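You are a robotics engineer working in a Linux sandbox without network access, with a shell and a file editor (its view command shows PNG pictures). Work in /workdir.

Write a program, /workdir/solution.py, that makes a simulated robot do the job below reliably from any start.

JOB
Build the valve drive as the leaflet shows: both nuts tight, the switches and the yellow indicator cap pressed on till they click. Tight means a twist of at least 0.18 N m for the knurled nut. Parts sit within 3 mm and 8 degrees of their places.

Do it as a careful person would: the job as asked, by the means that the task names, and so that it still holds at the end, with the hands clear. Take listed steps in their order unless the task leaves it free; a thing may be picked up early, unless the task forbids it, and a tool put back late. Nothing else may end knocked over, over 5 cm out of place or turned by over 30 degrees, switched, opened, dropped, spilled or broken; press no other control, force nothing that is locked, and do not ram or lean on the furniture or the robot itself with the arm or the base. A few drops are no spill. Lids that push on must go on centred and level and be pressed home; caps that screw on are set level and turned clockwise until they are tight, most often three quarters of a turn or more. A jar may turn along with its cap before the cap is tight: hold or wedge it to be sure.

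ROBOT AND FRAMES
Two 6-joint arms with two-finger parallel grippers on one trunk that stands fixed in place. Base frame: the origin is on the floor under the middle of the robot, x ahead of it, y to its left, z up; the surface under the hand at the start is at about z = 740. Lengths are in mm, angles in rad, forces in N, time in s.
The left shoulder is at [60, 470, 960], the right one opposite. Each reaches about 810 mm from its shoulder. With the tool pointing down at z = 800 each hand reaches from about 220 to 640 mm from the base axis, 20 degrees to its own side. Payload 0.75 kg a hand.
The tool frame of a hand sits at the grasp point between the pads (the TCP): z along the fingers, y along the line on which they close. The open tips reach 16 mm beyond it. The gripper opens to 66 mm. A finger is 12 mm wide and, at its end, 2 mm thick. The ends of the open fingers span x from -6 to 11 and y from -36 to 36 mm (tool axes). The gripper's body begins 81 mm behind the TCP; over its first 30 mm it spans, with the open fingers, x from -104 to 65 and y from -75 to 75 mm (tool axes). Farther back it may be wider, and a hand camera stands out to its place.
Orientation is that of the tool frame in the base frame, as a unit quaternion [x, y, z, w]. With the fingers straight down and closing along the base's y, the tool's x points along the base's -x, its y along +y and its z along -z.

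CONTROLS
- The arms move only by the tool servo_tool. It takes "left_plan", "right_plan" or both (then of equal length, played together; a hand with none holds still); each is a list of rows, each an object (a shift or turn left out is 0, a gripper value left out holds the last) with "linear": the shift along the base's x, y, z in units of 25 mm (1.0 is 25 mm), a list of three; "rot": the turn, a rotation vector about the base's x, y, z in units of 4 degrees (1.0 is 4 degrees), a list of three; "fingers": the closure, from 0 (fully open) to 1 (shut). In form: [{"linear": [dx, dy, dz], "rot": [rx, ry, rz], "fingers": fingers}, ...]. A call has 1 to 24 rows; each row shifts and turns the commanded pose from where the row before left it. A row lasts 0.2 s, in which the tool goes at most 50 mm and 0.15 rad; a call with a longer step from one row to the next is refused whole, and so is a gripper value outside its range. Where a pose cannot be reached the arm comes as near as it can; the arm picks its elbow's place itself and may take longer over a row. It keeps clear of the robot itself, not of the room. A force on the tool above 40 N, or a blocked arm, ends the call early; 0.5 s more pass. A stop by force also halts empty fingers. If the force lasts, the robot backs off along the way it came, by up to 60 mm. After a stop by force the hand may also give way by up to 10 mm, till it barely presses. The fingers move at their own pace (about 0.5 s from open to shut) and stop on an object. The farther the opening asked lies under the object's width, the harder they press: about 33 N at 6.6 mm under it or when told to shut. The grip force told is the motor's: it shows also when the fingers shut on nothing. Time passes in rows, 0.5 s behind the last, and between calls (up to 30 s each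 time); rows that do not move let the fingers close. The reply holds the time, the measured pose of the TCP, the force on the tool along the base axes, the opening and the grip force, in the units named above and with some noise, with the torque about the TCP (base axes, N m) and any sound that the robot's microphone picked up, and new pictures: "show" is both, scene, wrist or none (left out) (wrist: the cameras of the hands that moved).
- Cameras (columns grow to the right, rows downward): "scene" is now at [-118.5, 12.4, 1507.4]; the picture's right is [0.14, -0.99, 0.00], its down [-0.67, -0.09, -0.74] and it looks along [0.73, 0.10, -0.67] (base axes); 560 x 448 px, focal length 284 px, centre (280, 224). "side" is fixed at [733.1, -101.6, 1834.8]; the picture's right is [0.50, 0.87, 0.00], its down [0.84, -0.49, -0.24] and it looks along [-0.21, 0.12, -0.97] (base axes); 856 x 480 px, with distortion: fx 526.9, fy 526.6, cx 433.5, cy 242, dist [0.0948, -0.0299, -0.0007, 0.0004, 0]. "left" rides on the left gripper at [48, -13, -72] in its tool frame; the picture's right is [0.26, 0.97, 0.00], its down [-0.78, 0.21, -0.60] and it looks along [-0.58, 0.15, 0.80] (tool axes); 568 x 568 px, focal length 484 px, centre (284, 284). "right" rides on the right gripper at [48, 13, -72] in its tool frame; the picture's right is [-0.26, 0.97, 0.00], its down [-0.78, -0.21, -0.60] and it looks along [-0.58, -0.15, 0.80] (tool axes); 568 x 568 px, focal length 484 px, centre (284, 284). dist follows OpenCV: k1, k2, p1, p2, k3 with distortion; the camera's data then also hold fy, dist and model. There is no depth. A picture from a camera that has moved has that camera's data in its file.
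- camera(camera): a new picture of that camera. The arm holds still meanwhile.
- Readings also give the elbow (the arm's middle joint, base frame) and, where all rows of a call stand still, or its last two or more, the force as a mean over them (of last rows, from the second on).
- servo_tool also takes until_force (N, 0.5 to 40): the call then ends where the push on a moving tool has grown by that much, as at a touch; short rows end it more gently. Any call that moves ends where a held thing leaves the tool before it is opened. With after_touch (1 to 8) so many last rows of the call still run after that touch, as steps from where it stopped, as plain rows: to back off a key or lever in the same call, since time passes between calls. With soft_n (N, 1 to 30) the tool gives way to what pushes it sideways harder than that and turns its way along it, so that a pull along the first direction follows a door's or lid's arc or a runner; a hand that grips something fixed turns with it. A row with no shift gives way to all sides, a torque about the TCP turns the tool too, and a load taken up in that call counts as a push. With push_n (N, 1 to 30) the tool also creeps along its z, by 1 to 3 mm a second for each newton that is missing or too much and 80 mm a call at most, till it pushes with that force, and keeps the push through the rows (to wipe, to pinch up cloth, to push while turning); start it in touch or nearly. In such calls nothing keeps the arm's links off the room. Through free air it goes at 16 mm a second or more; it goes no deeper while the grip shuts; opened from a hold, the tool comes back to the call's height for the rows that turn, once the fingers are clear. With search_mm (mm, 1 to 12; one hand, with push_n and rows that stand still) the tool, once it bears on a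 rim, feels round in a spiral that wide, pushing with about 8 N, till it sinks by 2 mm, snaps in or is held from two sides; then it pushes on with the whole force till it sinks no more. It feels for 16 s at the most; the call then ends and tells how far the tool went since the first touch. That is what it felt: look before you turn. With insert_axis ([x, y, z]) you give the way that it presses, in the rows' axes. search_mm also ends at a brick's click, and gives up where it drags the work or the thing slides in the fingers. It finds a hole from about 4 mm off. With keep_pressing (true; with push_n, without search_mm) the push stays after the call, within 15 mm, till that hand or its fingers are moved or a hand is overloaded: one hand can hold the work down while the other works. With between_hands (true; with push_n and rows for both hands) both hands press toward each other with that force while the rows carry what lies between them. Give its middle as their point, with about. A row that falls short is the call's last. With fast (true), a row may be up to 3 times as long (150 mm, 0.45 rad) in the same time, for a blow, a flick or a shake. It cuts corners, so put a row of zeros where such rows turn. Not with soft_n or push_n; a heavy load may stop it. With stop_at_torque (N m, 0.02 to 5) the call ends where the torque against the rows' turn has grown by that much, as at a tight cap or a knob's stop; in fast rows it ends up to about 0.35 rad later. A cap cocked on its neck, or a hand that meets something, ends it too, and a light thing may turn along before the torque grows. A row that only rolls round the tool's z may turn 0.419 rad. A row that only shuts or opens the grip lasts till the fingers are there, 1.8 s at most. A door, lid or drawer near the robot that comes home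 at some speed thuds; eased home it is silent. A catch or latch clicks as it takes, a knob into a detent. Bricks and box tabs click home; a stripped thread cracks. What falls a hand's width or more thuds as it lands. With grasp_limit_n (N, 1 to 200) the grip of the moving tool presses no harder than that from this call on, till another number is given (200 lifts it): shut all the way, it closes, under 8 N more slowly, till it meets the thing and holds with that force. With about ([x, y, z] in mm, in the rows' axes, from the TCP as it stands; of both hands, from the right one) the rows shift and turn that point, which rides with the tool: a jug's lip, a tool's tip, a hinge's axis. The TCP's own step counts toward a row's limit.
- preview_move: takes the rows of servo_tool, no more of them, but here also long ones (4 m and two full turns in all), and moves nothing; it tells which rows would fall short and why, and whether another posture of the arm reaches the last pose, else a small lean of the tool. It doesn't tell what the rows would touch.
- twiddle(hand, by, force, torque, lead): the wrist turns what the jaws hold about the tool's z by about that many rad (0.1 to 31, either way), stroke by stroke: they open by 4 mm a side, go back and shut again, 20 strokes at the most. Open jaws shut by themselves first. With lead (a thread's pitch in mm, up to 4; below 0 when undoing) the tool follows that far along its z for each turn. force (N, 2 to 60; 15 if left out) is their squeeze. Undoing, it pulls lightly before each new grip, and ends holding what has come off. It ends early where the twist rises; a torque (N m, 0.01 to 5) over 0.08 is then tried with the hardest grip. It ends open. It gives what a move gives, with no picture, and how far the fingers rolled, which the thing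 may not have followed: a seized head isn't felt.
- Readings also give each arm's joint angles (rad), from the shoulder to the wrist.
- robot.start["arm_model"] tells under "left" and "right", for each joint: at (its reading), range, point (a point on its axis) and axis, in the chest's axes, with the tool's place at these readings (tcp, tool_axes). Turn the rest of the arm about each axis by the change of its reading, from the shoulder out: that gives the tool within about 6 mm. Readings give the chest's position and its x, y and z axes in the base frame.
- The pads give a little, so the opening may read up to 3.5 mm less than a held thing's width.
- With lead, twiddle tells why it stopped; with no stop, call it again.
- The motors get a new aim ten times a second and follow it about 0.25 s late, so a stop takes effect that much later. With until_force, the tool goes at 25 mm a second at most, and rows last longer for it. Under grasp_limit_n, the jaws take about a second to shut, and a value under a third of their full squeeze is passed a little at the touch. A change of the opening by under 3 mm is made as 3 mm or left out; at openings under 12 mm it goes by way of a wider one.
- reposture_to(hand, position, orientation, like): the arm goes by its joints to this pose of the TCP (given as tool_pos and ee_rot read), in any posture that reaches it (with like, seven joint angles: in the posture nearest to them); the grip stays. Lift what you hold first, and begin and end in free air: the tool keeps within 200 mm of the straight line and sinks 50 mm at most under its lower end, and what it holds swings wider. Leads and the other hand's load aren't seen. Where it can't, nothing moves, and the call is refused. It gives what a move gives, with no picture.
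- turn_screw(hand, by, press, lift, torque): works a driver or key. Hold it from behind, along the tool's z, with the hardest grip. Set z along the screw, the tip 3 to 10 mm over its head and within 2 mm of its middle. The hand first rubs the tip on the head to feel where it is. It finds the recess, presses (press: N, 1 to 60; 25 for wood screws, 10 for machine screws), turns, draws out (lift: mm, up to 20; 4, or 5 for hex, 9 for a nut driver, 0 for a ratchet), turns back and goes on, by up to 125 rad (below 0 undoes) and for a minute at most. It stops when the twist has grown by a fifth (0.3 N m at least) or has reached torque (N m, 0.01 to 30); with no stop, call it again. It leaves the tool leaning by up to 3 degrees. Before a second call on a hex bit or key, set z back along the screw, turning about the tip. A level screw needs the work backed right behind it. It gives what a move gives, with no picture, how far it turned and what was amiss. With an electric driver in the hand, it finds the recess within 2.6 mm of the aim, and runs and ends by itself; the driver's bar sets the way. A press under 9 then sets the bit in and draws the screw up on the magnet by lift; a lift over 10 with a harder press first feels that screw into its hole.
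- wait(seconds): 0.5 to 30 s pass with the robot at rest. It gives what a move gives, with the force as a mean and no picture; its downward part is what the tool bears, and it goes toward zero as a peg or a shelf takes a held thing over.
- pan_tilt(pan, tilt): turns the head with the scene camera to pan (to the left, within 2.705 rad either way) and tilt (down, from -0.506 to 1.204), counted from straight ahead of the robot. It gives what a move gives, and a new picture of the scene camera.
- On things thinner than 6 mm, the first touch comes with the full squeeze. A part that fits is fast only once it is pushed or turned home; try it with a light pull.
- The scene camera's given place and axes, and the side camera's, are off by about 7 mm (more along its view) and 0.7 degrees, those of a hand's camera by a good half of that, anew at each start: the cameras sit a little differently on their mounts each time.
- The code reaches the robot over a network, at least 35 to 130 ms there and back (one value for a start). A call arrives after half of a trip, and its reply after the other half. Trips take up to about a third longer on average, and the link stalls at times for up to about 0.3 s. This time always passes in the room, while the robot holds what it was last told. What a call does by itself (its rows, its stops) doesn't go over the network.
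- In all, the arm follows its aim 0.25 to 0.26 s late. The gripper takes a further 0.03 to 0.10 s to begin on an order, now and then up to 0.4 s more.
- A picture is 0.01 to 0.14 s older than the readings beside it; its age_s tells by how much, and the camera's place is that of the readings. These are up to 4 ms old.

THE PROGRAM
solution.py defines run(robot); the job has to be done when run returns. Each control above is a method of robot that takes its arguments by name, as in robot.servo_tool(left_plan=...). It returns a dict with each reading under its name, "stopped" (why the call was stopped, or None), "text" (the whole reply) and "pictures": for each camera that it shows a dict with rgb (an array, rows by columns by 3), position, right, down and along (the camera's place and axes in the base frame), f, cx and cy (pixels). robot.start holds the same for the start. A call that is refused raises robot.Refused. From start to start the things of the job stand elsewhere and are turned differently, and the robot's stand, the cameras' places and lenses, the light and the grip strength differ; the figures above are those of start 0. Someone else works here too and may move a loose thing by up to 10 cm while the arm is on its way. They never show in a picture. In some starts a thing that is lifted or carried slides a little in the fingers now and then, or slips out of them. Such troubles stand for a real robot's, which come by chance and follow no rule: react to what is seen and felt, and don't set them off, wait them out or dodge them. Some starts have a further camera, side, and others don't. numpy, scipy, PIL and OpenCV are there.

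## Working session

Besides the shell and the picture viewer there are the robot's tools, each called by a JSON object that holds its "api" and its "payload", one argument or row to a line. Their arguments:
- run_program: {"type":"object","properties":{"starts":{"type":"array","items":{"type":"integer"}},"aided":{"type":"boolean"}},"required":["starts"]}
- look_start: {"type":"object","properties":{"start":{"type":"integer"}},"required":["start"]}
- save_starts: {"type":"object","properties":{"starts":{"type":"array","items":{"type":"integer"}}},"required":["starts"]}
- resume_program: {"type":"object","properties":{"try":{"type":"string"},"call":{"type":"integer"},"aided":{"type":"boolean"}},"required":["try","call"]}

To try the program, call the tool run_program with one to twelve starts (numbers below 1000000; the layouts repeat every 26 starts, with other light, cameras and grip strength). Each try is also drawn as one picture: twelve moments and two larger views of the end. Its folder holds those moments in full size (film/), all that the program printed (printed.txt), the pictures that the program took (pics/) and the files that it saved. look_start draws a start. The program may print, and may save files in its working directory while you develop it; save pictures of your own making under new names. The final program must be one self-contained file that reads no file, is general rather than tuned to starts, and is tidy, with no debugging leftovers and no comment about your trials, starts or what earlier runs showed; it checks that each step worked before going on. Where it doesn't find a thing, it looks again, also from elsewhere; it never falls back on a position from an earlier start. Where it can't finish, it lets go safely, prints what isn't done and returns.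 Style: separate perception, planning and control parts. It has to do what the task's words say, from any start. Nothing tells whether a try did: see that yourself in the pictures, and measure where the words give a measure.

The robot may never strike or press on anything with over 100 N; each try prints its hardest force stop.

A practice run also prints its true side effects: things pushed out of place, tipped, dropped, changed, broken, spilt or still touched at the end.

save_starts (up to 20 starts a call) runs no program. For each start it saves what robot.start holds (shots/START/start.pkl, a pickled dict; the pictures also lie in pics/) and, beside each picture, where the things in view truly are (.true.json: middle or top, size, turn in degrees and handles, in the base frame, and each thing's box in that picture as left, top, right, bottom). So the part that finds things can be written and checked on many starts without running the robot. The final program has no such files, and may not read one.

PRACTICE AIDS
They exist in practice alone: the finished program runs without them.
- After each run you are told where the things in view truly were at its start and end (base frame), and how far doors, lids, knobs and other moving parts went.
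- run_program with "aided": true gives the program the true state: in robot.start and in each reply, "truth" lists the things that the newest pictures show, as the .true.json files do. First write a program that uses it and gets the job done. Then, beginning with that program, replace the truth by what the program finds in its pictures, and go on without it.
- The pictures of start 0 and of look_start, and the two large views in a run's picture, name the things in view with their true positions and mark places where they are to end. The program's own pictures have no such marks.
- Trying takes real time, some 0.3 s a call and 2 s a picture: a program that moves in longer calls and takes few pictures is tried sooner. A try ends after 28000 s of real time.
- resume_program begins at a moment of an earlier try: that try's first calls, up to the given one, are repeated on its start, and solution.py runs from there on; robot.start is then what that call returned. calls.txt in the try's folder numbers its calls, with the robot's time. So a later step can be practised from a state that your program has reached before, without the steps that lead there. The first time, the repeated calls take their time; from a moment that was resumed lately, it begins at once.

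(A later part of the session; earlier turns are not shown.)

```bash
cd /workdir; cat src/s55_eyes.py
```

```text
from s50_arm import *  # LINK

# =====================================================================================
# Control: looking round
# =====================================================================================

SCAN_PATTERN = ((0, 0), (0, -120), (0, 120), (-95, 100), (-95, -100), (95, 0), (95, 130), (95, -130), (0, 240), (-170, 0))
PARKED = {hand: pose([300, -480 * SIDE[hand], 1010], tool_axes(0)) for hand in HANDS}


class Eyes:
    """Takes the hands' cameras to where they are needed and keeps the room up to date."""

    def __init__(self, robot, arms, planner):
        self.robot, self.arms, self.planner = robot, arms, planner
        self.room, self.calibration = planner.room, planner.room.calibration
        self.rng = np.random.default_rng(0)
        self.greys = {hand: [] for hand in HANDS}

    def use(self, hand):
        """This hand's arm, with the other one out of its way."""
        for other in self.arms.values():
            if other.hand != hand:
                self.park(other)
        return self.arms[hand]

    def park(self, arm):
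        if norm(arm.tool[:3, 3] - PARKED[arm.hand][:3, 3]) > 60:
            arm.travel(PARKED[arm.hand])

    def snap(self, arm):
        picture = arm.picture()
        greys = self.greys[arm.hand]
        if len(greys) < 5:
            greys.append(bench_grey(picture))
        picture.grey = np.median(greys, 0)
        return picture

    def around(self, picture, subject=None):
        """The picture with everything but the subject (by default the casting) known to be in front."""
        back = inv(picture.camera)
        others = [thing for thing in self.room.things()
                  if thing is not subject and (subject or thing.body is not self.room.assembly)]
        return picture.screened(picture.blockers + [(thing.body, back @ thing.pose, -0.4) for thing in others
                                                    if norm(thing.pose[:3, 3] - picture.camera[:3, 3]) < 450])

    def view(self, hand, target, distance, **wishes):
        """A picture of a point, with the fingers open unless they hold a part; None if the hand cannot get one."""
        T = self.planner.viewpoint(hand, np.asarray(target, float), distance, **wishes)
        if T is None:
            return None
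        arm = self.use(hand)
        arm.travel(T, None if arm.held else FULL_OPENING)
        return self.snap(arm)

    def learn_fingers(self, picture):
        arm = self.arms[picture.hand]
        expected = inv(self.calibration.mount(arm.hand))
        spread = carried(spread_of(3.5, 0.35 * DEG), expected[:3, 3])
        fit = locate(picture.screened([]), fingers_body(arm.opening), expected, spread, self.rng)
        if fit.agreement > 0.55:
            self.calibration.saw_fingers(arm.hand, fit)
        return fit.agreement > 0.55

    def learn_casting(self, picture, pushes=(0, 8)):
        """Fit the casting in a picture and correct the calibration by it. It may have been pushed this far."""
        view, before = self.around(picture), self.calibration.casting()
        for pushed in pushes:
            trial = copy.deepcopy(self.calibration)
            trial.loosen(pushed)
            expected, covariance = trial.expect(picture.hand, picture.joints)
            fit = locate(view, self.room.assembly, expected, 1.5 * covariance, self.rng)
            needs = ((0.72, 70),) if pushed else ((0.55, 30), (0.72, 12))
            good = any(fit.agreement > agreement and fit.support > support for agreement, support in needs)
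            log("casting", pushed, good, fit.agreement, fit.support, (picture.camera[:3, :3] @ gap(fit.pose, expected).reshape(2, 3).T).T.ravel() * [1, 1, 1, 57, 57, 57])  # LINK
            if good:
                self.calibration.loosen(pushed)
                self.calibration.saw_casting(picture.hand, picture.joints, fit)
                picture.camera = self.calibration.camera(picture.hand, picture.joints)
                self.room.carry_along(before)
            if good or fit.support < 25 * fit.agreement:
                break
        return good

    def relocate_casting(self, hand=None):
        """Look at the whole casting from above, since it may have been pushed."""
        centre = self.calibration.casting()[:3, 3] + 50 * Z
        hand = hand or min(HANDS, key=lambda hand: norm(self.arms[hand].tool[:3, 3] - centre))
        for distance, turn in ((250, 0), (300, 25), (300, -25)):
            picture = self.view(hand, centre, distance, lean=5 * DEG, turn=turn * DEG, lowest=BENCH_Z + 160)
            if picture and self.learn_casting(picture, (4, 18)):
                return

    def overview(self, attempt):
        pan, tilt = ((0.0, 0.75), (0.15, 0.68), (-0.15, 0.82))[attempt]
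        return Picture(self.robot.pan_tilt(pan=pan, tilt=tilt)["pictures"]["scene"])

    def find_casting(self, guess):
        for aside in (0, 110, -110):
            centre = guess + aside * Y
            for hand in sorted(HANDS, key=lambda hand: SIDE[hand] * centre[1]):
                picture = self.view(hand, centre, 330, lean=0.0, lowest=BENCH_Z + 150)
                fit = casting_in(picture, self.room.assembly, centre, self.rng) if picture else Fit(None)
                if fit.agreement > 0.65 and fit.support > 130:
                    self.calibration.set_casting(picture.camera @ fit.pose)
                    self.calibration.saw_casting(hand, picture.joints, fit)
                    self.room.casting_found = True
                    return hand
        raise Setback("the casting was not found")

    def calibrate(self, hand):
        """Look at the casting from several sides, which shows the zero errors of the joints."""
        centre, seen = self.calibration.casting()[:3, 3] + 40 * Z, 0
        for lean, turn, distance in ((0, 0, 300), (40, 25, 220), (15, -30, 220), (25, 0, 260), (10, 35, 260)):
            if seen < 3:
                picture = self.view(hand, centre, distance, lean=lean * DEG, turn=SIDE[hand] * turn * DEG,
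                                    lowest=BENCH_Z + 125)
                seen += bool(picture and self.learn_casting(picture))

    def learn_tray(self, picture, tray, shift):
        spread = picture.spread([shift, shift, 2.5], np.array([0.5, 0.5, shift / 3]) * DEG)
        fit = locate(self.around(picture, tray), tray.body, inv(picture.camera) @ tray.pose, spread, self.rng, 2)
        if fit.agreement > 0.6 and fit.support > 25:
            T = picture.camera @ fit.pose
            tray.pose, tray.quality = pose([*T[:2, 3], BENCH_Z], rot_z(heading(T[:3, 0]))), fit.agreement

    def survey(self):
        """Find the furniture of the job and calibrate both hands."""
        room = self.room
        for arm in self.arms.values():
            self.park(arm)
        for attempt in range(3):
            overview = self.overview(attempt)
            trays = trays_in_overview(overview)
            if trays:
                break
        else:
            raise Setback("the trays were not found")
        room.trays = {side: Thing(tray_body(side), T) for side, T in trays.items()}
        for arm in self.arms.values():
            if not self.learn_fingers(arm.picture()):
                picture = self.view(arm.hand, trays[arm.hand][:3, 3], 330, lowest=BENCH_Z + 150)
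                if not (picture and self.learn_fingers(picture)):
                    raise Setback("the %s camera does not show its fingers" % arm.hand)
        first = self.find_casting((trays["left"][:3, 3] + trays["right"][:3, 3]) / 2 - 20 * X)
        casting = self.calibration.casting()
        align_overview(overview, casting)
        nearest = min(T[0, 3] for T in trays.values()) - 120
        leaflet, edge = leaflet_in_overview(overview, casting), bench_edge_in_overview(overview, nearest)
        room.leaflet = Thing(leaflet_body(), pose(casting[:3, 3] + 175 * X) if leaflet is None else leaflet)
        room.edge = pose([nearest - 35, 0, BENCH_Z]) if edge is None else edge
        for hand in sorted(HANDS, key=lambda hand: hand != first):
            self.calibrate(hand)
            self.scan(hand, [kind for kind in KINDS if kind.side == hand], room.trays[hand].pose[:3, 3], 3, 6)

    def wanting(self, kinds):
        return [kind for kind in kinds
                if self.room.missing(kind) > 0 or any(part.quality < SURE for part in self.room.of_kind(kind))]

    def scan(self, side, kinds, centre, fewest, most, turn=0.0, thorough=False):
        """Look at the bench round a point till the parts of these kinds are found."""
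        tray, taken = self.room.trays[side], 0
        for dx, dy in SCAN_PATTERN:
            if taken >= most or (taken >= fewest and not self.wanting(kinds)):
                break
            target = np.r_[centre[:2], BENCH_Z] + [dx, -SIDE[side] * dy, 0]
            hand = min(HANDS, key=lambda hand: norm(target - SHOULDER[hand]) - 80 * (hand == side))
            picture = self.view(hand, target, 310, turn=turn)
            if picture:
                taken += 1
                self.learn_tray(picture, tray, 4 if tray.quality else 12)
                spot_parts(picture, self.room, kinds if taken <= fewest else self.wanting(kinds), self.rng, thorough)

    def find(self, kind):
        """Look for a part: where it was last, then round its tray, the casting and the other tray."""
        room, last_seen = self.room, self.room.lost.pop(kind, None)
        casting, askance = self.calibration.casting()[:3, 3], 35 * DEG * SIDE[kind.side]
        places = [(kind.side, room.trays[kind.side].pose[:3, 3], 10, 0.0), (kind.side, casting, 5, 0.0),
                  *((side, tray.pose[:3, 3], 5, 0.0) for side, tray in room.trays.items() if side != kind.side),
                  (kind.side, casting, 10, askance), (kind.side, room.trays[kind.side].pose[:3, 3], 10, askance)]
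        if last_seen is not None:
            side = min(HANDS, key=lambda side: norm(room.trays[side].pose[:3, 3] - last_seen))
            places[:0] = [(side, last_seen, 5, 0.0), (side, last_seen, 2, askance)]
        wanted = len(room.of_kind(kind)) + (room.missing(kind) > 0)
        for side, centre, most, turn in places:
            if len(room.of_kind(kind)) < wanted:
                self.scan(side, [kind], centre, 1, most, turn, True)
        return len(room.of_kind(kind)) >= wanted

    def examine(self, part):
        """Look at a loose part from above; False if it is not there."""
        for hand in sorted(HANDS, key=lambda hand: norm(part.middle - SHOULDER[hand])):
            picture = self.view(hand, part.middle, 190 + part.kind.radius)
            if picture:
                return self.inspect(picture, part)
        return True

    def inspect(self, picture, part):
        """Fit a loose part and its neighbours in a close picture; False if it is not there."""
        room, middle = self.room, part.middle
        for tray in room.trays.values():
            if norm(tray.pose[:3, 3] - middle) < 220:
                self.learn_tray(picture, tray, 3)
        for other in sorted(room.parts, key=lambda other: other is not part):
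            if other is part or norm(other.middle - middle) < 80 + other.kind.radius:
                view = self.around(picture, other)
                whole = view.shows(apply(inv(picture.camera) @ other.pose, other.corners + 2 * Z)).mean()
                fit = refit(view, room, other, self.rng) if other is part or whole > 0.6 else None
                confirmed = fit and norm(gap(picture.camera @ fit.pose, other.pose)[:3]) < 3
                if fit and fit.agreement > FOUND - 0.11 * confirmed:
                    other.pose = picture.camera @ fit.pose
                    other.quality = fit.agreement if other is part else max(fit.agreement, other.quality)
                elif other is part or (fit and whole > 0.9 and fit.agreement < 0.35):
                    room.lose(other)
        spot_parts(picture, room, [kind for kind in KINDS if room.missing(kind) > 0 and kind is not part.kind], self.rng)
        if part not in room.parts or part.quality < SURE:
            part.quality += 0.05         # another reading of the picture has to be clearly better
            spot_parts(picture, room, [part.kind], self.rng, True)
        return part in room.parts

    def check_hold(self, arm, picture):
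        """Measure how the held part sits between the fingers; False if it is not seen there."""
        kind, mount = arm.held.kind, self.calibration.mount(arm.hand)
        view, best = picture.screened(picture.blockers[:1]), Fit(None)
        for start, shift, swing in ((arm.gripped, 1.2, 1.5), (arm.in_hand, 4.0, 5.0), (arm.in_hand, 7.0, 20.0)):
            spread = spread_of([shift, 0.3 * shift, shift], np.array([0.7 * shift, swing, 0.8 * shift]) * DEG)
            spread = carried(spread, start[:3, 3] - TIP)
            spread[3:, 3:] += np.outer(start[:3, 2], start[:3, 2]) * (0 if kind.copies else kind.yaw_period / 2.5) ** 2
            fit = fit_part(view, kind, inv(mount) @ start, rotated(spread, mount[:3, :3].T), self.rng, 3)
            best = fit if fit.agreement > best.agreement + 0.07 else best
            if best.agreement > 0.85 - 0.03 * shift:
                break
        log("in hand", best.agreement, None if best.pose is None else gap(mount @ best.pose, arm.gripped) * [1, 1, 1, 57, 57, 57], arm.opening)  # LINK
        if best.agreement > 0.36:
            arm.in_hand = mount @ best.pose
            arm.held.pose = arm.tool @ arm.in_hand
            if norm(gap(arm.in_hand, arm.gripped) * [1, 1, 1, 40, 40, 40]) > 3:
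                arm.gripped = arm.in_hand
        return best.agreement > 0.36

    def seen_on_casting(self, picture, part, expected):
        """Fit the casting, and a part that was left on it at the expected pose (casting's frame)."""
        kind, best = part.kind, Fit(None)
        part.pose = self.calibration.casting() @ expected
        self.learn_casting(picture)
        part.pose = self.calibration.casting() @ expected
        view = self.around(picture, part)
        for shift, height, tilt, yaw in ((0.5, 0.7, 0.6, 4), (0.6, 7, 1, 10), (3, 8, 6, 10)):
            yaw = yaw * DEG if kind.copies else max(kind.yaw_period / 2.5, 0.01)
            spread = picture.spread([shift, shift, height], [tilt * DEG, tilt * DEG, yaw])
            fit = fit_part(view, kind, inv(picture.camera) @ part.pose, spread, self.rng, 3)
            best = fit if fit.agreement > best.agreement + 0.06 else best
            if best.agreement > 0.8:
                break
        log("seen", best.agreement, None if best.pose is None else gap(self.room.on_casting(picture.camera @ best.pose), expected) * [1, 1, 1, 57, 57, 57])  # LINK
        if best.agreement > 0.5:
            part.pose = picture.camera @ best.pose
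        return best.agreement > 0.5

    def check_on_casting(self, part, step):
        """Whether a part that was left on the casting is seen in its place; it is lost if it does not show at all."""
        expected = pose([*step.seat[:2, 3], self.room.on_casting(part.pose)[2, 3]])
        for arm in self.arms.values():
            if (norm(apply(arm.tool, TIP) - part.middle) < 90 and self.seen_on_casting(self.snap(arm), part, expected)
                    and step.holds(self.room.on_casting(part.pose))):
                return True
        self.relocate_casting()
        middle = apply(self.calibration.casting() @ expected, part.kind.centre)
        for hand, turn in itertools.product(sorted(HANDS, key=lambda hand: norm(middle - SHOULDER[hand])), (25, -25)):
            picture = self.view(hand, middle, 190, lean=10 * DEG, turn=turn * DEG, lowest=BENCH_Z + 110)
            if picture and self.seen_on_casting(picture, part, expected):
                return step.holds(self.room.on_casting(part.pose))
        self.room.lose(part)
        return False
```

```bash
cd /workdir; cat src/s22_job.py src/s25_kinematics.py
```

```text
from s20_models import *  # LINK

# =====================================================================================
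# The job: the kinds of part, how each can be held, and the leaflet's steps
# =====================================================================================


def annulus(z, radius, bore):
    a = np.arange(36) * 2.4
    r = np.linspace(bore + 0.25 * (radius - bore), radius - 0.2 * (radius - bore), 36)
    return np.c_[r * np.cos(a), r * np.sin(a), np.full(36, z)]


def drum(top, radius, bore, bottom=0.0):
    """Points on the top, on the bottom and on the side of a round body."""
    side = annulus(0, radius + 0.2, radius + 0.2) + np.linspace(0.8 * bottom + 0.2 * top, 0.2 * bottom + 0.8 * top, 36)[:, None] * Z
    return [annulus(top, radius, bore), annulus(bottom, radius, bore), side]


def lattice(xs, ys, zs):
    return np.array(list(itertools.product(xs, ys, zs)), float)


def lying(down, centre, height):
    """The pose on a level plane of a part whose direction down points at the plane from this height."""
    R = rot_x(np.pi) if down[2] > 0.999 else rot(shortest_turn(np.asarray(down, float), -Z))
    return pose(height * Z - R @ centre, R)


def balance(body):
    """A part's centre of mass, and the poses in which it lies firmly, from the most upright one on."""
    if body.hulls:
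        corners, planes = body.hulls[0]
        centre = corners.mean(0)
        faces = [(n, ((body.corners() - centre) @ n).max()) for n in planes[:, :3]]
    else:
        _, _, radii, bottoms, tops = body.cylinders[body.cylinders[:, 1] == 0].T
        centre = np.average((bottoms + tops) / 2, weights=radii ** 2 * (tops - bottoms)) * Z
        profile = np.vstack([np.c_[side * radii, zs - centre[2]] for side in (-1, 1) for zs in (bottoms, tops)])
        hull, faces = ConvexHull(profile), []
        for (out, up, offset), ends in zip(hull.equations, profile[hull.simplices]):
            along = ends @ [-up, out]
            if out > -1e-6 and min(-along.min(), along.max()) > -0.19 * offset:
                faces.append((np.array([out, 0, up]), -offset))
    return centre, [lying(down, centre, height) for down, height in sorted(faces, key=lambda face: face[0][2])]


class Kind:
    """A kind of part. Its frame is under its middle, with z up as it is fitted."""

    def __init__(self, name, body, side, copies, holds, face, colour, yaw_period=0.0, marks=None, reversible=False):
        self.name, self.body = name, body
        self.side = side                 # the tray that it lies on or near
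        self.copies = copies             # turns about z that leave it the same; 0 for a round part
        self.holds = holds               # (azimuths, width, places for the fingertips from best to worst)
        self.face = face                 # (height, radius, bore) of its most telling round face
        self.colour = colour
        self.marks = marks or [(colour, drum(*face))]         # (colour, faces that show it); the first is searched for
        self.yaw_period = yaw_period     # of the teeth, or of the whole outline
        self.reversible = reversible     # the same either way up
        corners = body.corners()
        self.height = float(corners[:, 2].max())
        self.radius = float(np.linalg.norm(corners[:, :2], axis=1).max())
        self.centre, self.lies = balance(body)


def all_round(width, *heights):
    return [([0], width, [(0, 0, z) for z in heights])]


def gear_kind(name, teeth, colour):
    return Kind(name, gear_body(teeth), "left", 0, all_round(11, 7.5), (5.8, teeth / 2 - 1, 3), colour,
                2 * np.pi / teeth)


def cam_kind(colour):
    azimuths = [a + turn for a in (-8, 0, 8, 57, 65, 75, 90, 105, 115, 123) for turn in (0, 180)]
    holds = [([a], 27.2 if abs(wrap(a, 180)) < 30 else 23, [(0, -2.1 * (abs(wrap(a, 180)) < 30), z) for z in (2.2, 4.8)])
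             for a in azimuths]
    return Kind(colour + " cam", cam_body(), "right", 1, holds, (9, 11.5, 6.3), colour, 2 * np.pi, reversible=True)


MOTOR = Kind("motor", motor_body(), "left", 0, all_round(28, 8.5, 12) + all_round(11, 21), (29, 6, 1.5), "gold", np.pi / 6,
             [("gold", drum(29, 6, 1.5, 19)), ("steel", drum(19, 12.5, 7)[:2])])
GEARS = gear_kind("white gear", 30, "white"), gear_kind("yellow gear", 36, "yellow"), gear_kind("red gear", 42, "red")
WHEEL = Kind("output wheel", wheel_body(), "left", 0, all_round(10, 35, 46, 58), (29.8, 23, 6), "black", np.pi / 24,
             [("black", drum(29.8, 23, 6, 24))])
SLEEVE = Kind("sleeve", sleeve_body(), "left", 0, all_round(18, 30, 42), (52, 9, 5), "beige", reversible=True)
TOP_PLATE = Kind("top plate", plate_body(), "right", 1,
                 [([0, 180], 52, [(x, 0, z) for z in (-2.5, 1.2) for x in (0, -12, 12, -26, 26)])], None, "teal",
                 marks=[("teal", [lattice(range(-83, -26, 4), (-19.5, -14.7), [PLATE])])])
NUT = Kind("nut", nut_body(), "right", 0, all_round(26, 3.5, 7), (14, 12.3, 4.6), "brass", reversible=True)
SWITCH = Kind("switch", switch_body(), "right", 2, [([0], 12, [(0, 0, 8)]), ([90], 28, [(0, 0, 8), (0, 0, 3)])],
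              (18.8, 3.5, 0), "dark",
              marks=[("faint orange", [lattice((-2, 0, 2), (-1, 1), [18.8])]
                      + [lattice((-2.5, -1, 1, 2.5), [y], [17.9]) for y in (-2.45, 2.45)]),
                     ("dark", [np.vstack([lattice((-10, -7, 7, 10), (-5.7, 5.7), (4, 7, 12)),
                                          lattice((-11, -8, 8, 11), (-3, 3), (0, 16.7))])])])
CAMS = cam_kind("green"), cam_kind("orange")
CAP = Kind("indicator cap", cap_body(), "right", 2, [(range(0, 180, 15), 26, [(0, 0, 3.5), (0, 0, 6.5)])],
           (15, 11.5, 0), "yellow", np.pi)


class Step:
    """One part of the leaflet: its seat on the casting, and the heights at which it meets a guide."""

    def __init__(self, kind, x, y, z, *entries, proud=0.0):
        self.kind, self.seat, self.entries = kind, pose([x, y, z]), entries
        self.rest = shifted(self.seat, proud * Z)      # where it lies till it is screwed or pressed home

    def holds(self, T):
        """Whether a part at this pose (casting's frame) is in its place, fastened or not."""
        yaw = wrap(heading(T[:3, 0]), 2 * np.pi / self.kind.copies) if self.kind.copies else 0.0
        return (norm(T[:2, 3] - self.seat[:2, 3]) < 2.5 and self.seat[2, 3] - 3 < T[2, 3] < self.rest[2, 3] + 2.5
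                and angle_between(T[:3, 2], Z) < 5 * DEG and abs(yaw) < 5.5 * DEG)


PLATE_Z = DECK + 52
PLATE_TOP = PLATE_Z + PLATE
SHAFT_TOP = 110.5
THREAD_PITCH, NUT_WIDTH = 1.25, 24.5
STEPS = ([Step(MOTOR, MOTOR_X, 0, DECK, RING_TOP)]
         + [Step(gear, x, 0, z, PIN_TOP + 1) for gear, x, z in zip(GEARS, PIN_X, SHOULDERS)]
         + [Step(WHEEL, BUSH_X, 0, SHAFT_TOP - 69, BUSH_TOP)]
         + [Step(SLEEVE, x, 0, DECK, POST_TOP) for x in POST_X]
         + [Step(TOP_PLATE, 0, 0, PLATE_Z, SHAFT_TOP, POST_TOP)]
         + [Step(NUT, x, 0, PLATE_TOP, POST_TOP, proud=7.2) for x in POST_X]
         + [Step(SWITCH, SWITCH_X, y, PLATE_TOP, PLATE_Z + 13, proud=1.7) for y in (-SWITCH_Y, SWITCH_Y)]
         + [Step(cam, BUSH_X, 0, PLATE_TOP + 9 * i, SHAFT_TOP) for i, cam in enumerate(CAMS)]
         + [Step(CAP, BUSH_X, 0, SHAFT_TOP - 8.2, SHAFT_TOP, proud=2.0)])
KINDS = list(dict.fromkeys(step.kind for step in STEPS))

# Parts that click home: the height of the face to press on, the fingers' opening, and the fingers' azimuths.
PRESSED = {SWITCH: (16.7, 14.0, [a + turn for a in (90, 78, 102, 66, 114) for turn in (0, 180)]),
           CAP: (15.0, 6.0, range(0, 360, 15))}
from s20_models import *  # LINK

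# =====================================================================================
# Kinematics of the arms (joints: base, shoulder, elbow, forearm roll, wrist pitch, wrist roll)
# =====================================================================================

SHOULDER = {"left": np.array([60.0, 470.0, 960.0]), "right": np.array([60.0, -470.0, 960.0])}
UPPER_ARM = np.array([60.0, 0.0, 300.0])
FOREARM, HAND_LENGTH = 300.0, 199.5
REACH = 598.0            # farthest useful distance of the wrist from the shoulder
BODY_FRONT, BODY_TOP = 186.0, 842.0      # the robot's own body, with a margin
OUTERMOST = np.array([(64, 26, -71), (64, -26, -71), (64, 26, -97), (64, -26, -97), (34, 75, -80), (34, -75, -80),
                      (-24, 75, -80), (-24, -75, -80), (-108, 26, -99), (-108, -26, -99), (-108, 26, -140),
                      (-108, -26, -140), (30, 35, -140), (30, -35, -140), (35, 0, -180), (35, 0, -225)], float)
STIFFNESS = np.array([72.0, 280.0, 240.0, 46.0, 95.0, 10.4]) * 1e3      # N mm / rad


def forward(hand, q, with_jacobian=False):
    side = SIDE[hand]
    base = rot_z(side * q[0])
    upper = base @ rot_y(q[1])
    fore = upper @ rot_y(q[2])
    rolled = fore @ rot_z(side * q[3])
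    R = rolled @ rot_y(q[4]) @ rot_z(side * q[5])
    elbow = SHOULDER[hand] + upper @ UPPER_ARM
    wrist = elbow + FOREARM * fore[:, 2]
    T = pose(wrist + HAND_LENGTH * R[:, 2], R)
    if not with_jacobian:
        return T
    axes = np.array([side * Z, base[:, 1], base[:, 1], side * fore[:, 2], rolled[:, 1], side * R[:, 2]])
    pivots = np.array([SHOULDER[hand], SHOULDER[hand], elbow, wrist, wrist, wrist])
    return T, np.vstack([np.cross(axes, T[:3, 3] - pivots).T, axes.T])


def wrist_of(hand, T):
    return T[..., :3, 3] - HAND_LENGTH * T[..., :3, 2] - SHOULDER[hand]


def inverse(hand, T):
    """Joint angles, elbow up, of one pose or a stack of them; out of reach the arm is stretched."""
    side, upper, offset = SIDE[hand], norm(UPPER_ARM), np.arctan2(UPPER_ARM[0], UPPER_ARM[2])
    x, y, z = np.moveaxis(wrist_of(hand, T), -1, 0)
    bend = np.arccos(np.clip((x * x + y * y + z * z - upper ** 2 - FOREARM ** 2) / (2 * upper * FOREARM), -1, 1))
    shoulder = np.arctan2(np.hypot(x, y), z) - offset
    shoulder = shoulder - np.arctan2(FOREARM * np.sin(bend), upper + FOREARM * np.cos(bend))
    base, pitch = np.arctan2(y, x)[..., None], (shoulder + bend + offset)[..., None]
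    radial = np.cos(base) * T[..., 0, :3] + np.sin(base) * T[..., 1, :3]
    across = np.cos(base) * T[..., 1, :3] - np.sin(base) * T[..., 0, :3]
    below = np.cos(pitch) * radial - np.sin(pitch) * T[..., 2, :3]
    along = np.sin(pitch) * radial + np.cos(pitch) * T[..., 2, :3]
    return np.stack([side * base[..., 0], shoulder, bend + offset, side * np.arctan2(across[..., 2], below[..., 2]),
                     np.arccos(np.clip(along[..., 2], -1, 1)), side * np.arctan2(along[..., 1], -along[..., 0])], -1)


def lag_of(q):
    """How far each joint's command has to lead it: for its sag, and either way for its friction."""
    upper, fore, hand = np.sin(np.cumsum(q[[1, 2, 4]]))
    sag = [0, -10.8 - 12.3 * upper - 4.6 * fore - 10.9 * hand, -0.8 - 1.1 * upper - 6 * fore + 9.5 * hand,
           0, 0.3 + 1.2 * hand, 0]
    friction = [0.5 + 3.3 * abs(upper), 9 + 10.5 * abs(upper), 6.9, 3.9, 2.6, 2.7]
    return np.array(sag) * 1e-3, np.array(friction) * 1e-3


def bearing(hand, point):
    return heading(point[:2] - SHOULDER[hand][:2])


def tool_axes(azimuth, lean=0.0):
    """Fingers down and leaning toward the azimuth, with the camera behind and below them."""
    return rot_z(azimuth) @ rot_y(np.pi - lean)


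def strain(hand, T, offsets, limit):
    """0 for an easy posture, more near the arm's limits, its singular wrist or the robot's body, infinite beyond."""
    q = inverse(hand, T) - offsets
    reach = np.linalg.norm(wrist_of(hand, T), axis=-1)
    corners = spread_out(T, OUTERMOST)
    off_body = np.maximum(corners[..., 0] - BODY_FRONT, corners[..., 2] - BODY_TOP).min(-1)
    shares = np.stack([(reach - 575) / (REACH - 575), (q[..., 1] - 1.1) / 0.09, (q[..., 2] - 2.35) / 0.3,
                       (np.abs(q[..., 3]) - 0.8) / 1.0, (0.55 - q[..., 4]) / 0.3, (q[..., 4] - 1.85) / 0.25,
                       (np.abs(q[..., 5]) - 2.0) / 0.8, (30 - off_body) / 22])
    return np.where(shares.max(0) <= limit, (np.maximum(shares, 0) ** 2).sum(0), np.inf)
```

```bash
cd /workdir; cat src/s45_planning.py
```

```text
from s42_spotting import *  # LINK

# =====================================================================================
# Planning: grasps, chains of regrasps, routes and viewpoints
# =====================================================================================

PICK_GAP, RELEASE_GAP, STROKE_GAP = 4.5, 3.0, 5.0        # between an opened finger and the part
HOOK_GAP = 9.0                           # between a part and the fingers that come down behind it
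LOOK_BACK = 42.0                         # from a grasp to the pose that looks at it
ROLL_STROKES = (22, 16, 11)              # of the pads that roll a nut down
ROLL_OPENING = 29.0
TOPPLE = 58 * DEG                        # a gear let go on its edge at this tilt falls flat
LENIENT = 1.22                           # limit of strain for a move that is under way
REGRASP = 3.0                            # cost of one more move, in units of strain


def grasp_at(point, azimuth, lean, ahead=4.3):
    """The leaning tool pose whose fingertips reach down to a point, and this far past it."""
    R = tool_axes(azimuth, lean)
    past = ahead * np.clip(lean / (45 * DEG), -1, 1) * rot_z(azimuth) @ X
    return pose(point + past + 5 * abs(np.sin(lean)) * Z - R @ TIP, R)


class Grasps:
    """All grasps of a kind of part: tool poses in its frame, by grasp and by symmetric copy."""

    def __init__(self, kind, tumbled):
        count = kind.copies or 36
        copies = np.array([pose(R=rot_z(2 * np.pi * i / count)) for i in range(count)])
        leans = range(-100, 101, 5) if kind is SWITCH else range(-32, 57, 4)
        depths = (4.3, 0.0) if tumbled or kind is SWITCH else (4.3,)
        rows = []
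        for order, (azimuths, width, points) in enumerate(kind.holds):
            makeshift = order > 0 and not kind.copies
            for azimuth, lean, (rank, point), ahead in itertools.product(azimuths, leans, enumerate(points), depths):
                cost = (lean / 35) ** 2 + 0.5 * rank + 0.4 * (ahead == 0) + 1.5 * makeshift
                rows.append((grasp_at(point, azimuth * DEG, lean * DEG, ahead), width, cost))
            # A part that has tumbled is gripped round its waist, from any side.
            waist = width if kind.copies else round(2 * kind.body.cylinders[:, 2].max())
            for azimuth, lean, ahead in itertools.product(azimuths, range(-180, 180, 8), depths * (tumbled and not makeshift)):
                R = tool_axes(azimuth * DEG, lean * DEG)
                rows.append((pose(kind.centre + points[0][1] * Y - R @ (TIP - ahead * Z), R), waist, 2.5 + (ahead == 0)))
        body_points = gripper_points("left", 0)[1]
        rows = [(copies @ T, *rest) for T, *rest in rows if kind.body.distance(apply(T, body_points)).min() > 8]
        self.poses, self.widths, self.costs = map(np.array, zip(*rows))


grasps_of = functools.lru_cache(None)(Grasps)


def backed_off(tools, distance=LOOK_BACK, upward=1.0):
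    """Tool poses moved away from a part: backward, and by this much of that upward."""
    way = upward * Z - tools[..., :3, 2]
    tools = tools.copy()
    tools[..., :3, 3] += distance * way / np.maximum(np.linalg.norm(way, axis=-1, keepdims=True), 1e-6)
    return tools


def centred(in_hand, planned):
    """Where closing fingers bring a part: the grasp's errors across the fingers are squeezed out."""
    error = gap(in_hand, planned)
    centre = apply(in_hand, apply(inv(planned), TIP))
    T = turned(in_hand, -error[3:] * [1, 0, 1], centre)
    return shifted(T, -centre[1] * Y)


def laid_flat(kind, T):
    """Pose T turned about the part's lowest corner till it lies level; the plate turns about its length only."""
    corners = apply(T, kind.body.corners())
    up = unit(Z - T[2, 0] * T[:3, 0]) if kind is TOP_PLATE else Z
    return turned(T, shortest_turn(T[:3, 2], up), corners[np.argmin(corners[:, 2])])


def toppled(kind, T):
    """The pose in which a part comes to rest when it is let go at pose T."""
    falls = kind in GEARS and abs(angle_between(T[:3, 2], Z) - TOPPLE) < DEG
    return laid_flat(kind, T) if falls or (kind is TOP_PLATE and abs(T[2, 1]) > DEG) else T


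class Transfer:
    """One hand takes the part with a grasp and sets it down, on its seat or on the bench."""

    def __init__(self, hand, width, grasp, goal, seated):
        self.hand, self.width, self.grasp, self.goal, self.seated = hand, width, grasp, goal, seated


class Planner:
    def __init__(self, room):
        self.room = room
        self.shunned = []                # (hand, tool pose) at which something has gone wrong

    def strain(self, hand, tools, limit=1.0):
        cost = strain(hand, tools, self.room.calibration.offsets(hand), limit)
        for T in (T for shunned_hand, T in self.shunned if shunned_hand == hand):
            near = np.linalg.norm(tools[..., :3, 3] - T[:3, 3], axis=-1) < 12
            cost = cost + 2.0 * (near & ((tools[..., :3, :3] * T[:3, :3]).sum((-1, -2)) > 1 + 2 * np.cos(20 * DEG)))
        return cost

    def crowding(self, hand, tools, width, finger_gap, without, lenient=False):
        """Cost of how near the gripper comes to other things at each of these poses, shut and opened."""
        closing = np.vstack([gripper_points(hand, width + share * finger_gap)[0] for share in (0, 1)])
        fingers = np.vstack([gripper_points(hand, width + 2 * finger_gap)[0], closing[closing[:, 2] > 5]])
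        by_fingers = self.room.clearance(spread_out(tools, fingers), without).min(-1)
        by_body = self.room.clearance(spread_out(tools, gripper_points(hand, width)[1]), without).min(-1)
        cost = (np.maximum(5 - by_fingers, 0) / 2.2) ** 2 + (np.maximum(18 - by_body, 0) / 7) ** 2
        return np.where((by_fingers > 0.6 - lenient) & (by_body > 6 - 2 * lenient), cost, np.inf)

    def efforts(self, hand, part, T, limit, finger_gap=None):
        """Cost of each grasp on the part at pose T; without a finger gap, other things are ignored."""
        grasps = grasps_of(part.kind, part.tumbled)
        tools = T @ grasps.poses
        tips = (spread_out(tools, TIP + np.array([-5 * X, 5 * X]))[..., 2].min(-1)
                - np.abs(tools[..., 2, 1]) * (grasps.widths[:, None] / 2 + PICK_GAP))
        floor = min(self.room.floor(apply(T, part.kind.centre)), apply(T, part.corners)[:, 2].min() + 0.5)
        above = (tips > floor + 0.3) & (tools[..., 2, 2] < -0.45)
        lowest = spread_out(tools[above], OUTERMOST)[..., 2].min(-1) - BENCH_Z - TRAY_FLOOR
        cost = np.full(above.shape, np.inf)
        cost[above] = (self.strain(hand, tools[above], limit) + 0.3 * self.strain(hand, backed_off(tools[above]), limit)
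                       + np.where(lowest < 7, np.inf, (np.maximum(20 - lowest, 0) / 8) ** 2))
        if finger_gap is not None:
            for width in np.unique(grasps.widths):
                chosen = np.isfinite(cost) & (grasps.widths == width)[:, None]
                cost[chosen] += self.crowding(hand, tools[chosen], width, finger_gap, part)
        return cost

    def free_spots(self, part, margin):
        """Points of the bench among and before the trays, how much room each has, and that area's sides."""
        room = self.room
        known = [*room.trays.values(), Thing(room.assembly, room.calibration.casting())]
        corners = np.vstack([apply(thing.pose, thing.corners) for thing in known])
        before = apply(room.edge, apply(inv(room.edge), corners) * [0, 1, 1] + 50 * X)
        outline = ConvexHull(np.vstack([corners, before])[:, :2])
        grid = lattice(*(np.arange(a, b, 14) for a, b in zip(outline.min_bound, outline.max_bound)), [BENCH_Z])
        grid = grid[(grid[:, :2] @ outline.equations[:, :2].T + outline.equations[:, 2]).max(-1) < -6]
        room_left = room.clearance(np.stack([grid + z * Z for z in (7, 20, 35)]), part).min(0)
        return grid[room_left > margin], room_left[room_left > margin], outline.equations

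    def resting_poses(self, part):
        """Poses in which the part could be set down, within reach of either hand or both."""
        kind = part.kind
        if kind is TOP_PLATE:
            return self.plate_rests(part)
        lies = kind.lies if part.tumbled or kind in (WHEEL, SWITCH) else kind.lies[:1]
        lies = [lie for lie in lies if lie[2, 2] > -0.95 and abs(lie[2, 0]) < (0.9 if kind is SWITCH else 2)]
        if part.tumbled and kind in GEARS:
            down = rot_y(-TOPPLE) @ -Z
            lies.append(lying(down, kind.centre, ((kind.body.corners() - kind.centre) @ down).max() - 1))
        extent = max(np.linalg.norm(apply(lie, part.corners)[:, :2], axis=1).max() for lie in lies)
        grid, room_left, _ = self.free_spots(part, min(extent + 7, FAR - 1))
        reach = np.array([np.linalg.norm(grid[:, :2] - SHOULDER[hand][:2], axis=1) for hand in HANDS])
        merits = room_left - np.maximum(reach.min(0) - 480, 0) / 10 - np.maximum(330 - grid[:, 0], 0) / 10
        merits = merits - np.maximum(np.vstack([reach.max(0) - 600, reach - 450]), 0) / 10
        poses = []
        for which in (0, 1, 2, 0, 0, 1, 2, 0, 0, 0, 0, 0, 0, 0)[:14 if len(lies) == 1 else 9]:
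            if np.isfinite(merits).any():
                spot = grid[np.argmax(merits[which])]
                merits[:, np.linalg.norm(grid - spot, axis=1) < 50] = -np.inf
                poses += [pose([*spot[:2], self.room.floor(spot)], rot_z(yaw)) @ lie for lie in lies
                          for yaw in np.arange(12 if kind.copies or lie[2, 2] < 0.9 else 1) * np.pi / 6]
        return poses

    def plate_rests(self, plate):
        """Poses in which both long edges of the plate lie firmly on the bench, a tray or its rims."""
        room = self.room
        grid, _, sides = self.free_spots(plate, -FAR)
        poses = np.array([pose(spot, rot_z(yaw)) for spot in grid for yaw in np.arange(12) * np.pi / 12])
        ends = spread_out(poses, lattice((-110, 110), (-26, 26), [0]))[..., :2]
        poses = poses[(ends @ sides[:, :2].T + sides[:, 2]).max((1, 2)) < 70]
        for xs, ys, least in ((range(-100, 101, 50), [0], 27), (range(-110, 111, 11), range(-26, 27, 13), 7)):
            footprints = spread_out(poses, lattice(xs, ys, [TRAY_RIM]))
            poses = poses[room.clearance(footprints, plate, *room.trays.values()).min(-1) > least]
        xs, slopes, rests = np.arange(-114, 115, 2.0), np.arange(-6, 7) * 0.5 * DEG, {}
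        underside = lattice(xs, (-20, 20, -30, -10, 0, 10, 30), [0]).reshape(len(xs), -1, 3)
        for T in np.random.default_rng(0).permutation(poses):
            cell = tuple(np.round(np.r_[T[:2, 3] / 45, 10 * T[:2, 0]]))
            if cell in rests:
                continue
            lifts = room.ground(apply(T, underside)) - slopes[:, None, None] * xs[:, None]
            best = np.argmin(lifts.max((1, 2)))
            touching = lifts[best, :, :2] > lifts[best].max() - 0.7
            if all(touching[np.abs(xs - middle) < 46].any(0).all() for middle in (-61, 61)):
                rests[cell] = pose([*T[:2, 3], lifts[best].max()], T[:3, :3] @ rot_y(-slopes[best]))
        return [T @ pose(R=rot_z(turn)) for T in rests.values() for turn in (0, np.pi)]

    def transfer(self, part, seat):
        """The first move of the cheapest chain that brings the part to its seat, or None."""
        move, actual = self._first_move(part, seat), part.pose
        if move is None and 2 * DEG < angle_between(actual[:3, 2], Z) < 16 * DEG:
            # A part that is propped up on one side can be gripped as if it lay flat.
            part.pose = laid_flat(part.kind, actual)
            move, tilt = self._first_move(part, seat), inv(part.pose) @ actual
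            part.pose = actual
            move = move and Transfer(move.hand, move.width, inv(tilt) @ move.grasp, move.goal @ tilt, move.seated)
        return move

    def _first_move(self, part, seat):
        best = self._chain(part, [part.pose, seat], 1.0)
        if best is None or best[0] > 2 * REGRASP:
            poses = [part.pose, seat] + self.resting_poses(part)
            best = self._chain(part, poses, 1.0) or self._chain(part, poses, 1.13)

    def _chain(self, part, poses, limit):
        """Cost and first move of the cheapest way from pose 0 to pose 1; collisions are tested only as needed."""
        grasps, exact = grasps_of(part.kind, part.tumbled), {}
        starts = poses[:2] + [toppled(part.kind, T) for T in poses[2:]]

        def costs(T, hand, finger_gap=None):
            return self.efforts(hand, part, T, limit, finger_gap).astype(np.float32)

        def table(places):
            return np.array([[costs(T, hand).min(1) + grasps.costs / 2 for hand in HANDS] for T in places], np.float32)
        leave = table(poses)
        take = np.array([row if T is start else table([start])[0] for row, T, start in zip(leave, poses, starts)])
        leave[1] += grasps.costs / 2
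        moves = np.array([(leave + row).min((1, 2)) for row in take]) + REGRASP
        while True:
            onward = np.where(np.arange(len(poses)) == 1, 0, np.inf)
            for _ in range(5):
                onward = np.minimum(onward, (moves + onward).min(1))
            if not np.isfinite(onward[0]):
                return None
            legs, a = [], 0
            while a != 1:
                b = int(np.argmin(moves[a] + onward))
                legs.append((a, b, *np.unravel_index(np.argmin(take[a] + leave[b]), take[a].shape)))
                a = b
            untested = {(i, h) for a, b, h, _ in legs for i in (a, b) if (i, h) not in exact}
            if not untested:
                _, b, h, index = legs[0]
                taken, left = (grasps.poses[index, np.argmin(exact[i, h][index])] for i in (0, b))
                return onward[0], Transfer(HANDS[h], grasps.widths[index], taken, poses[b] @ left @ inv(taken), b == 1)
            for i, h in untested:
                exact[i, h] = costs(poses[i], HANDS[h], RELEASE_GAP if i == 1 else PICK_GAP)
                leave[i, h] = exact[i, h].min(1) + grasps.costs / (1 + (i != 1))
                take[i, h] = leave[i, h] if starts[i] is poses[i] else take[i, h]
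                moves[i], moves[:, i] = ((rows + row).min((1, 2)) + REGRASP for rows, row in ((leave, take[i]), (take, leave[i])))

    def hooking(self, part):
        """The hand, its pose behind a part and its opening, and the pull that slides the part nearer; or None."""
        options, corners = [], apply(part.pose, part.corners)
        opening = round(min(part.kind.radius, 50))
        for hand, lean, aside, length in itertools.product(HANDS, range(8, 53, 6), (0, -1, 1), (40, 28, 16)):
            azimuth = bearing(hand, part.middle)
            if part.kind is TOP_PLATE:
                azimuth += wrap(heading(part.pose[:3, 1]) - azimuth, np.pi)
            R, ahead = tool_axes(azimuth, lean * DEG), rot_z(azimuth) @ X
            place = part.middle + (((corners - part.middle) @ ahead).max() + HOOK_GAP + 2) * ahead + aside * opening / 2 * R[:, 1]
            under = self.room.ground(place + lattice(range(-length - 8, 9, 2), (-opening / 2, opening / 2), [0]) @ rot_z(-azimuth))
            T = pose([*place[:2], under.max() + 1.5 + 5 * np.sin(lean * DEG)] - R @ TIP, R)
            heights = np.arange(4, 24)
            behind = np.r_[(place - 14 * ahead)[:2], under.max()] + heights[:, None] * Z
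            catch = heights[part.kind.body.distance(apply(inv(part.pose), behind)) < 0]
            tools = np.array([shifted(T, -share * length * ahead) for share in (0, 0.5, 1)])
            cost = self.strain(hand, tools).max() + 0.3 * self.strain(hand, shifted(T, 30 * Z))
            if np.isfinite(cost) and len(catch):
                cost += 0.3 * self.crowding(hand, tools, opening, 0, part).max() + (lean / 30) ** 2
                cost += 1.5 * max(7 - catch.max(), 0)
                options.append((cost + 0.3 * abs(aside) + (40 - length) / 8, (hand, T, opening, -length * ahead)))
        return cheapest(options)

    def can_grip(self, hand, tool, width, finger_gap, part):
        crowding = self.crowding(hand, tool[None], width, finger_gap, part, True)[0]
        return bool(np.isfinite(self.strain(hand, tool, LENIENT) + crowding))

    def placement(self, hand, part, in_hand, width, goals, finger_gap):
        """Of these poses for a held part and their symmetric copies, the easiest one, or None."""
        copies = part.kind.copies or 72
        goals = np.array([goal @ pose(R=rot_z(2 * np.pi * i / copies)) for goal in goals for i in range(copies)])
        tools = goals @ inv(in_hand)
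        cost = self.strain(hand, tools, LENIENT) + 0.3 * self.strain(hand, backed_off(tools), LENIENT)
        cost[tools[:, 2, 2] > -0.35] = np.inf
        easiest = [i for i in np.argsort(cost)[:150] if np.isfinite(cost[i])]
        if not easiest:
            return None
        cost = cost[easiest] + self.crowding(hand, tools[easiest], width, finger_gap, part, True)
        return goals[easiest[np.argmin(cost)]] if np.isfinite(cost.min()) else None

    def stroke(self, nut, place, longest=300 * DEG):
        """The hand, the grasp and the clockwise angle of the best stroke for screwing a nut down, or None."""
        count, best = 120, (0.0, None)
        most = round(longest / (2 * np.pi) * count)
        for hand, lean in itertools.product(HANDS, range(0, 69, 4)):
            grasp = grasp_at((4.0 if lean < 14 else 5.0) * Z, 0, lean * DEG)
            grasps = np.array([pose(R=rot_z(-2 * np.pi * i / count)) for i in range(count)]) @ grasp
            cost = self.strain(hand, place @ grasps)
            easy = cost < 2.4
            if min(easy.sum(), most) * (1 - lean / 130) <= best[0]:
                continue
            cost[~easy] = np.inf
            cost[easy] += 3 * self.crowding(hand, place @ grasps[easy], NUT_WIDTH, STROKE_GAP, nut)
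            for first in np.flatnonzero(cost < 3):
                run = np.roll(cost, -first)[:most]
                length = int(np.argmax(np.r_[run > 3, True]))
                merit = (length - 1) * (1 - lean / 130) / (1 + 0.3 * run[:length].mean() + 0.15 * run[:length].max())
                if length > 4 and merit > best[0]:
                    best = merit, (hand, grasps[first], 2 * np.pi * (length - 1) / count)
        return best[1]

    def rolling(self, nut, place):
        """The hand, its first pose in the nut's frame and its way, to roll a nut between open pads; or None."""
        options = []
        for hand, lean, turn, length in itertools.product(HANDS, range(40, 69, 4), range(-40, 41, 8), ROLL_STROKES):
            azimuth = bearing(hand, place[:3, 3]) + turn * DEG - heading(place[:3, 0])
            R, way = tool_axes(azimuth, lean * DEG), length * rot_z(azimuth) @ X
            first = pose((6 + 5 * np.sin(lean * DEG)) * Z - R @ TIP, R)
            tools = place @ np.array([shifted(first, share * way) for share in (0, 0.5, 1)])
            cost = self.strain(hand, tools, 1.1).max() + ROLL_STROKES[0] / length
            if np.isfinite(cost):
                cost += self.crowding(hand, tools, ROLL_OPENING, 5, nut).max()
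                options.append((cost + ((lean - 50) / 12) ** 2 + (turn / 30) ** 2, (hand, first, way)))
        return cheapest(options)

    def pressing(self, part):
        """The hand, its pose in the part's frame and its lowest point, to press a part home from above; or None."""
        height, opening, azimuths = PRESSED[part.kind]
        options = []
        for hand, (rank, azimuth), lean in itertools.product(HANDS, enumerate(azimuths), range(-24, 49, 8)):
            R, point = tool_axes(azimuth * DEG, lean * DEG), TIP + 4.5 * np.sign(lean) * X
            T = pose(height * Z - R @ point, R)
            cost = self.strain(hand, part.pose @ T) + 0.3 * self.strain(hand, backed_off(part.pose @ T))
            if np.isfinite(cost):
                cost += self.crowding(hand, (part.pose @ T)[None], opening, 0, part)[0]
                options.append((cost + (lean / 25) ** 2 + 0.15 * rank * (part.kind is SWITCH), (hand, T, point)))
        return cheapest(options)

    def lookout(self, hand, tool, opening):
        """A free pose behind a grasp from which to look at it, and the widest free opening there."""
        for distance, upward, wide in itertools.product((LOOK_BACK, 58, 75), (0.35, 1.0), (FULL_OPENING, opening)):
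            T = backed_off(tool, distance, upward)
            skin = apply(T, np.vstack(gripper_points(hand, round(wide))))
            if np.isfinite(self.strain(hand, T)) and self.room.clearance(skin).min() > 9:
                return T, wide
        return backed_off(tool), opening

    def viewpoint(self, hand, target, distance, lean=-10 * DEG, turn=0.0, lowest=BENCH_Z + 90):
        """A free tool pose whose camera sees the target past the fingertips, as near as may be to the wish."""
        mount = nominal_mount(hand)[:3, 3]
        aim = mount + distance * unit(np.array([-0.41, -mount[1] / 110, 0.91]))
        wishes = sorted(itertools.product(range(9), (0, -1, 1, -2, 2, -3, 3)), key=lambda w: w[0] + 1.3 * abs(w[1]))
        axes = [tool_axes(bearing(hand, target) + turn + 0.3 * b, lean + 0.13 * a) for a, b in wishes]
        tools = np.array([pose(target - R @ aim, R) for R in axes])
        points = np.vstack(gripper_points(hand, FULL_OPENING))
        for T in tools[self.strain(hand, tools) < 0.8]:
            skin = apply(T, points)
            if skin[:, 2].min() > lowest and self.room.clearance(skin).min() > 20:
                return T
        return None

    def route(self, hand, start, goal, points, without):
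        """Joint angles of a way on which these points of the tool pass over everything, or None."""
        offsets = self.room.calibration.offsets(hand)

        def lowest_clearance(a, b):
            count = int(np.abs(b - a).max() / 0.03) + 2
            skin = spread_out(np.array([forward(hand, q + offsets) for q in np.linspace(a, b, count)]), points)
            return np.minimum(self.room.clearance(skin, without), skin[..., 2] - BENCH_Z - TRAY_FLOOR).min(1)

        def raised(q, height):
            T = forward(hand, q + offsets)
            wrist = wrist_of(hand, T)
            lift = (height - apply(T, TIP)[2]) / norm(wrist[:2])
            return inverse(hand, shifted(T, rot(unit(np.cross(wrist, Z)) * lift) @ wrist - wrist)) - offsets
        straight = lowest_clearance(start, goal)
        if straight.min() >= min(22, straight[0] - 1, straight[-1] - 1) and np.median(straight) >= 22:
            return [goal]
        top = max(apply(forward(hand, q + offsets), TIP)[2] for q in (start, goal))
        for lift in (0, 20, 40, 65, 95, 130, 170):
            a, b = raised(start, top + lift), raised(goal, top + lift)
            if lowest_clearance(a, b).min() >= 22:
                return [a, b, goal]
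        return None
```

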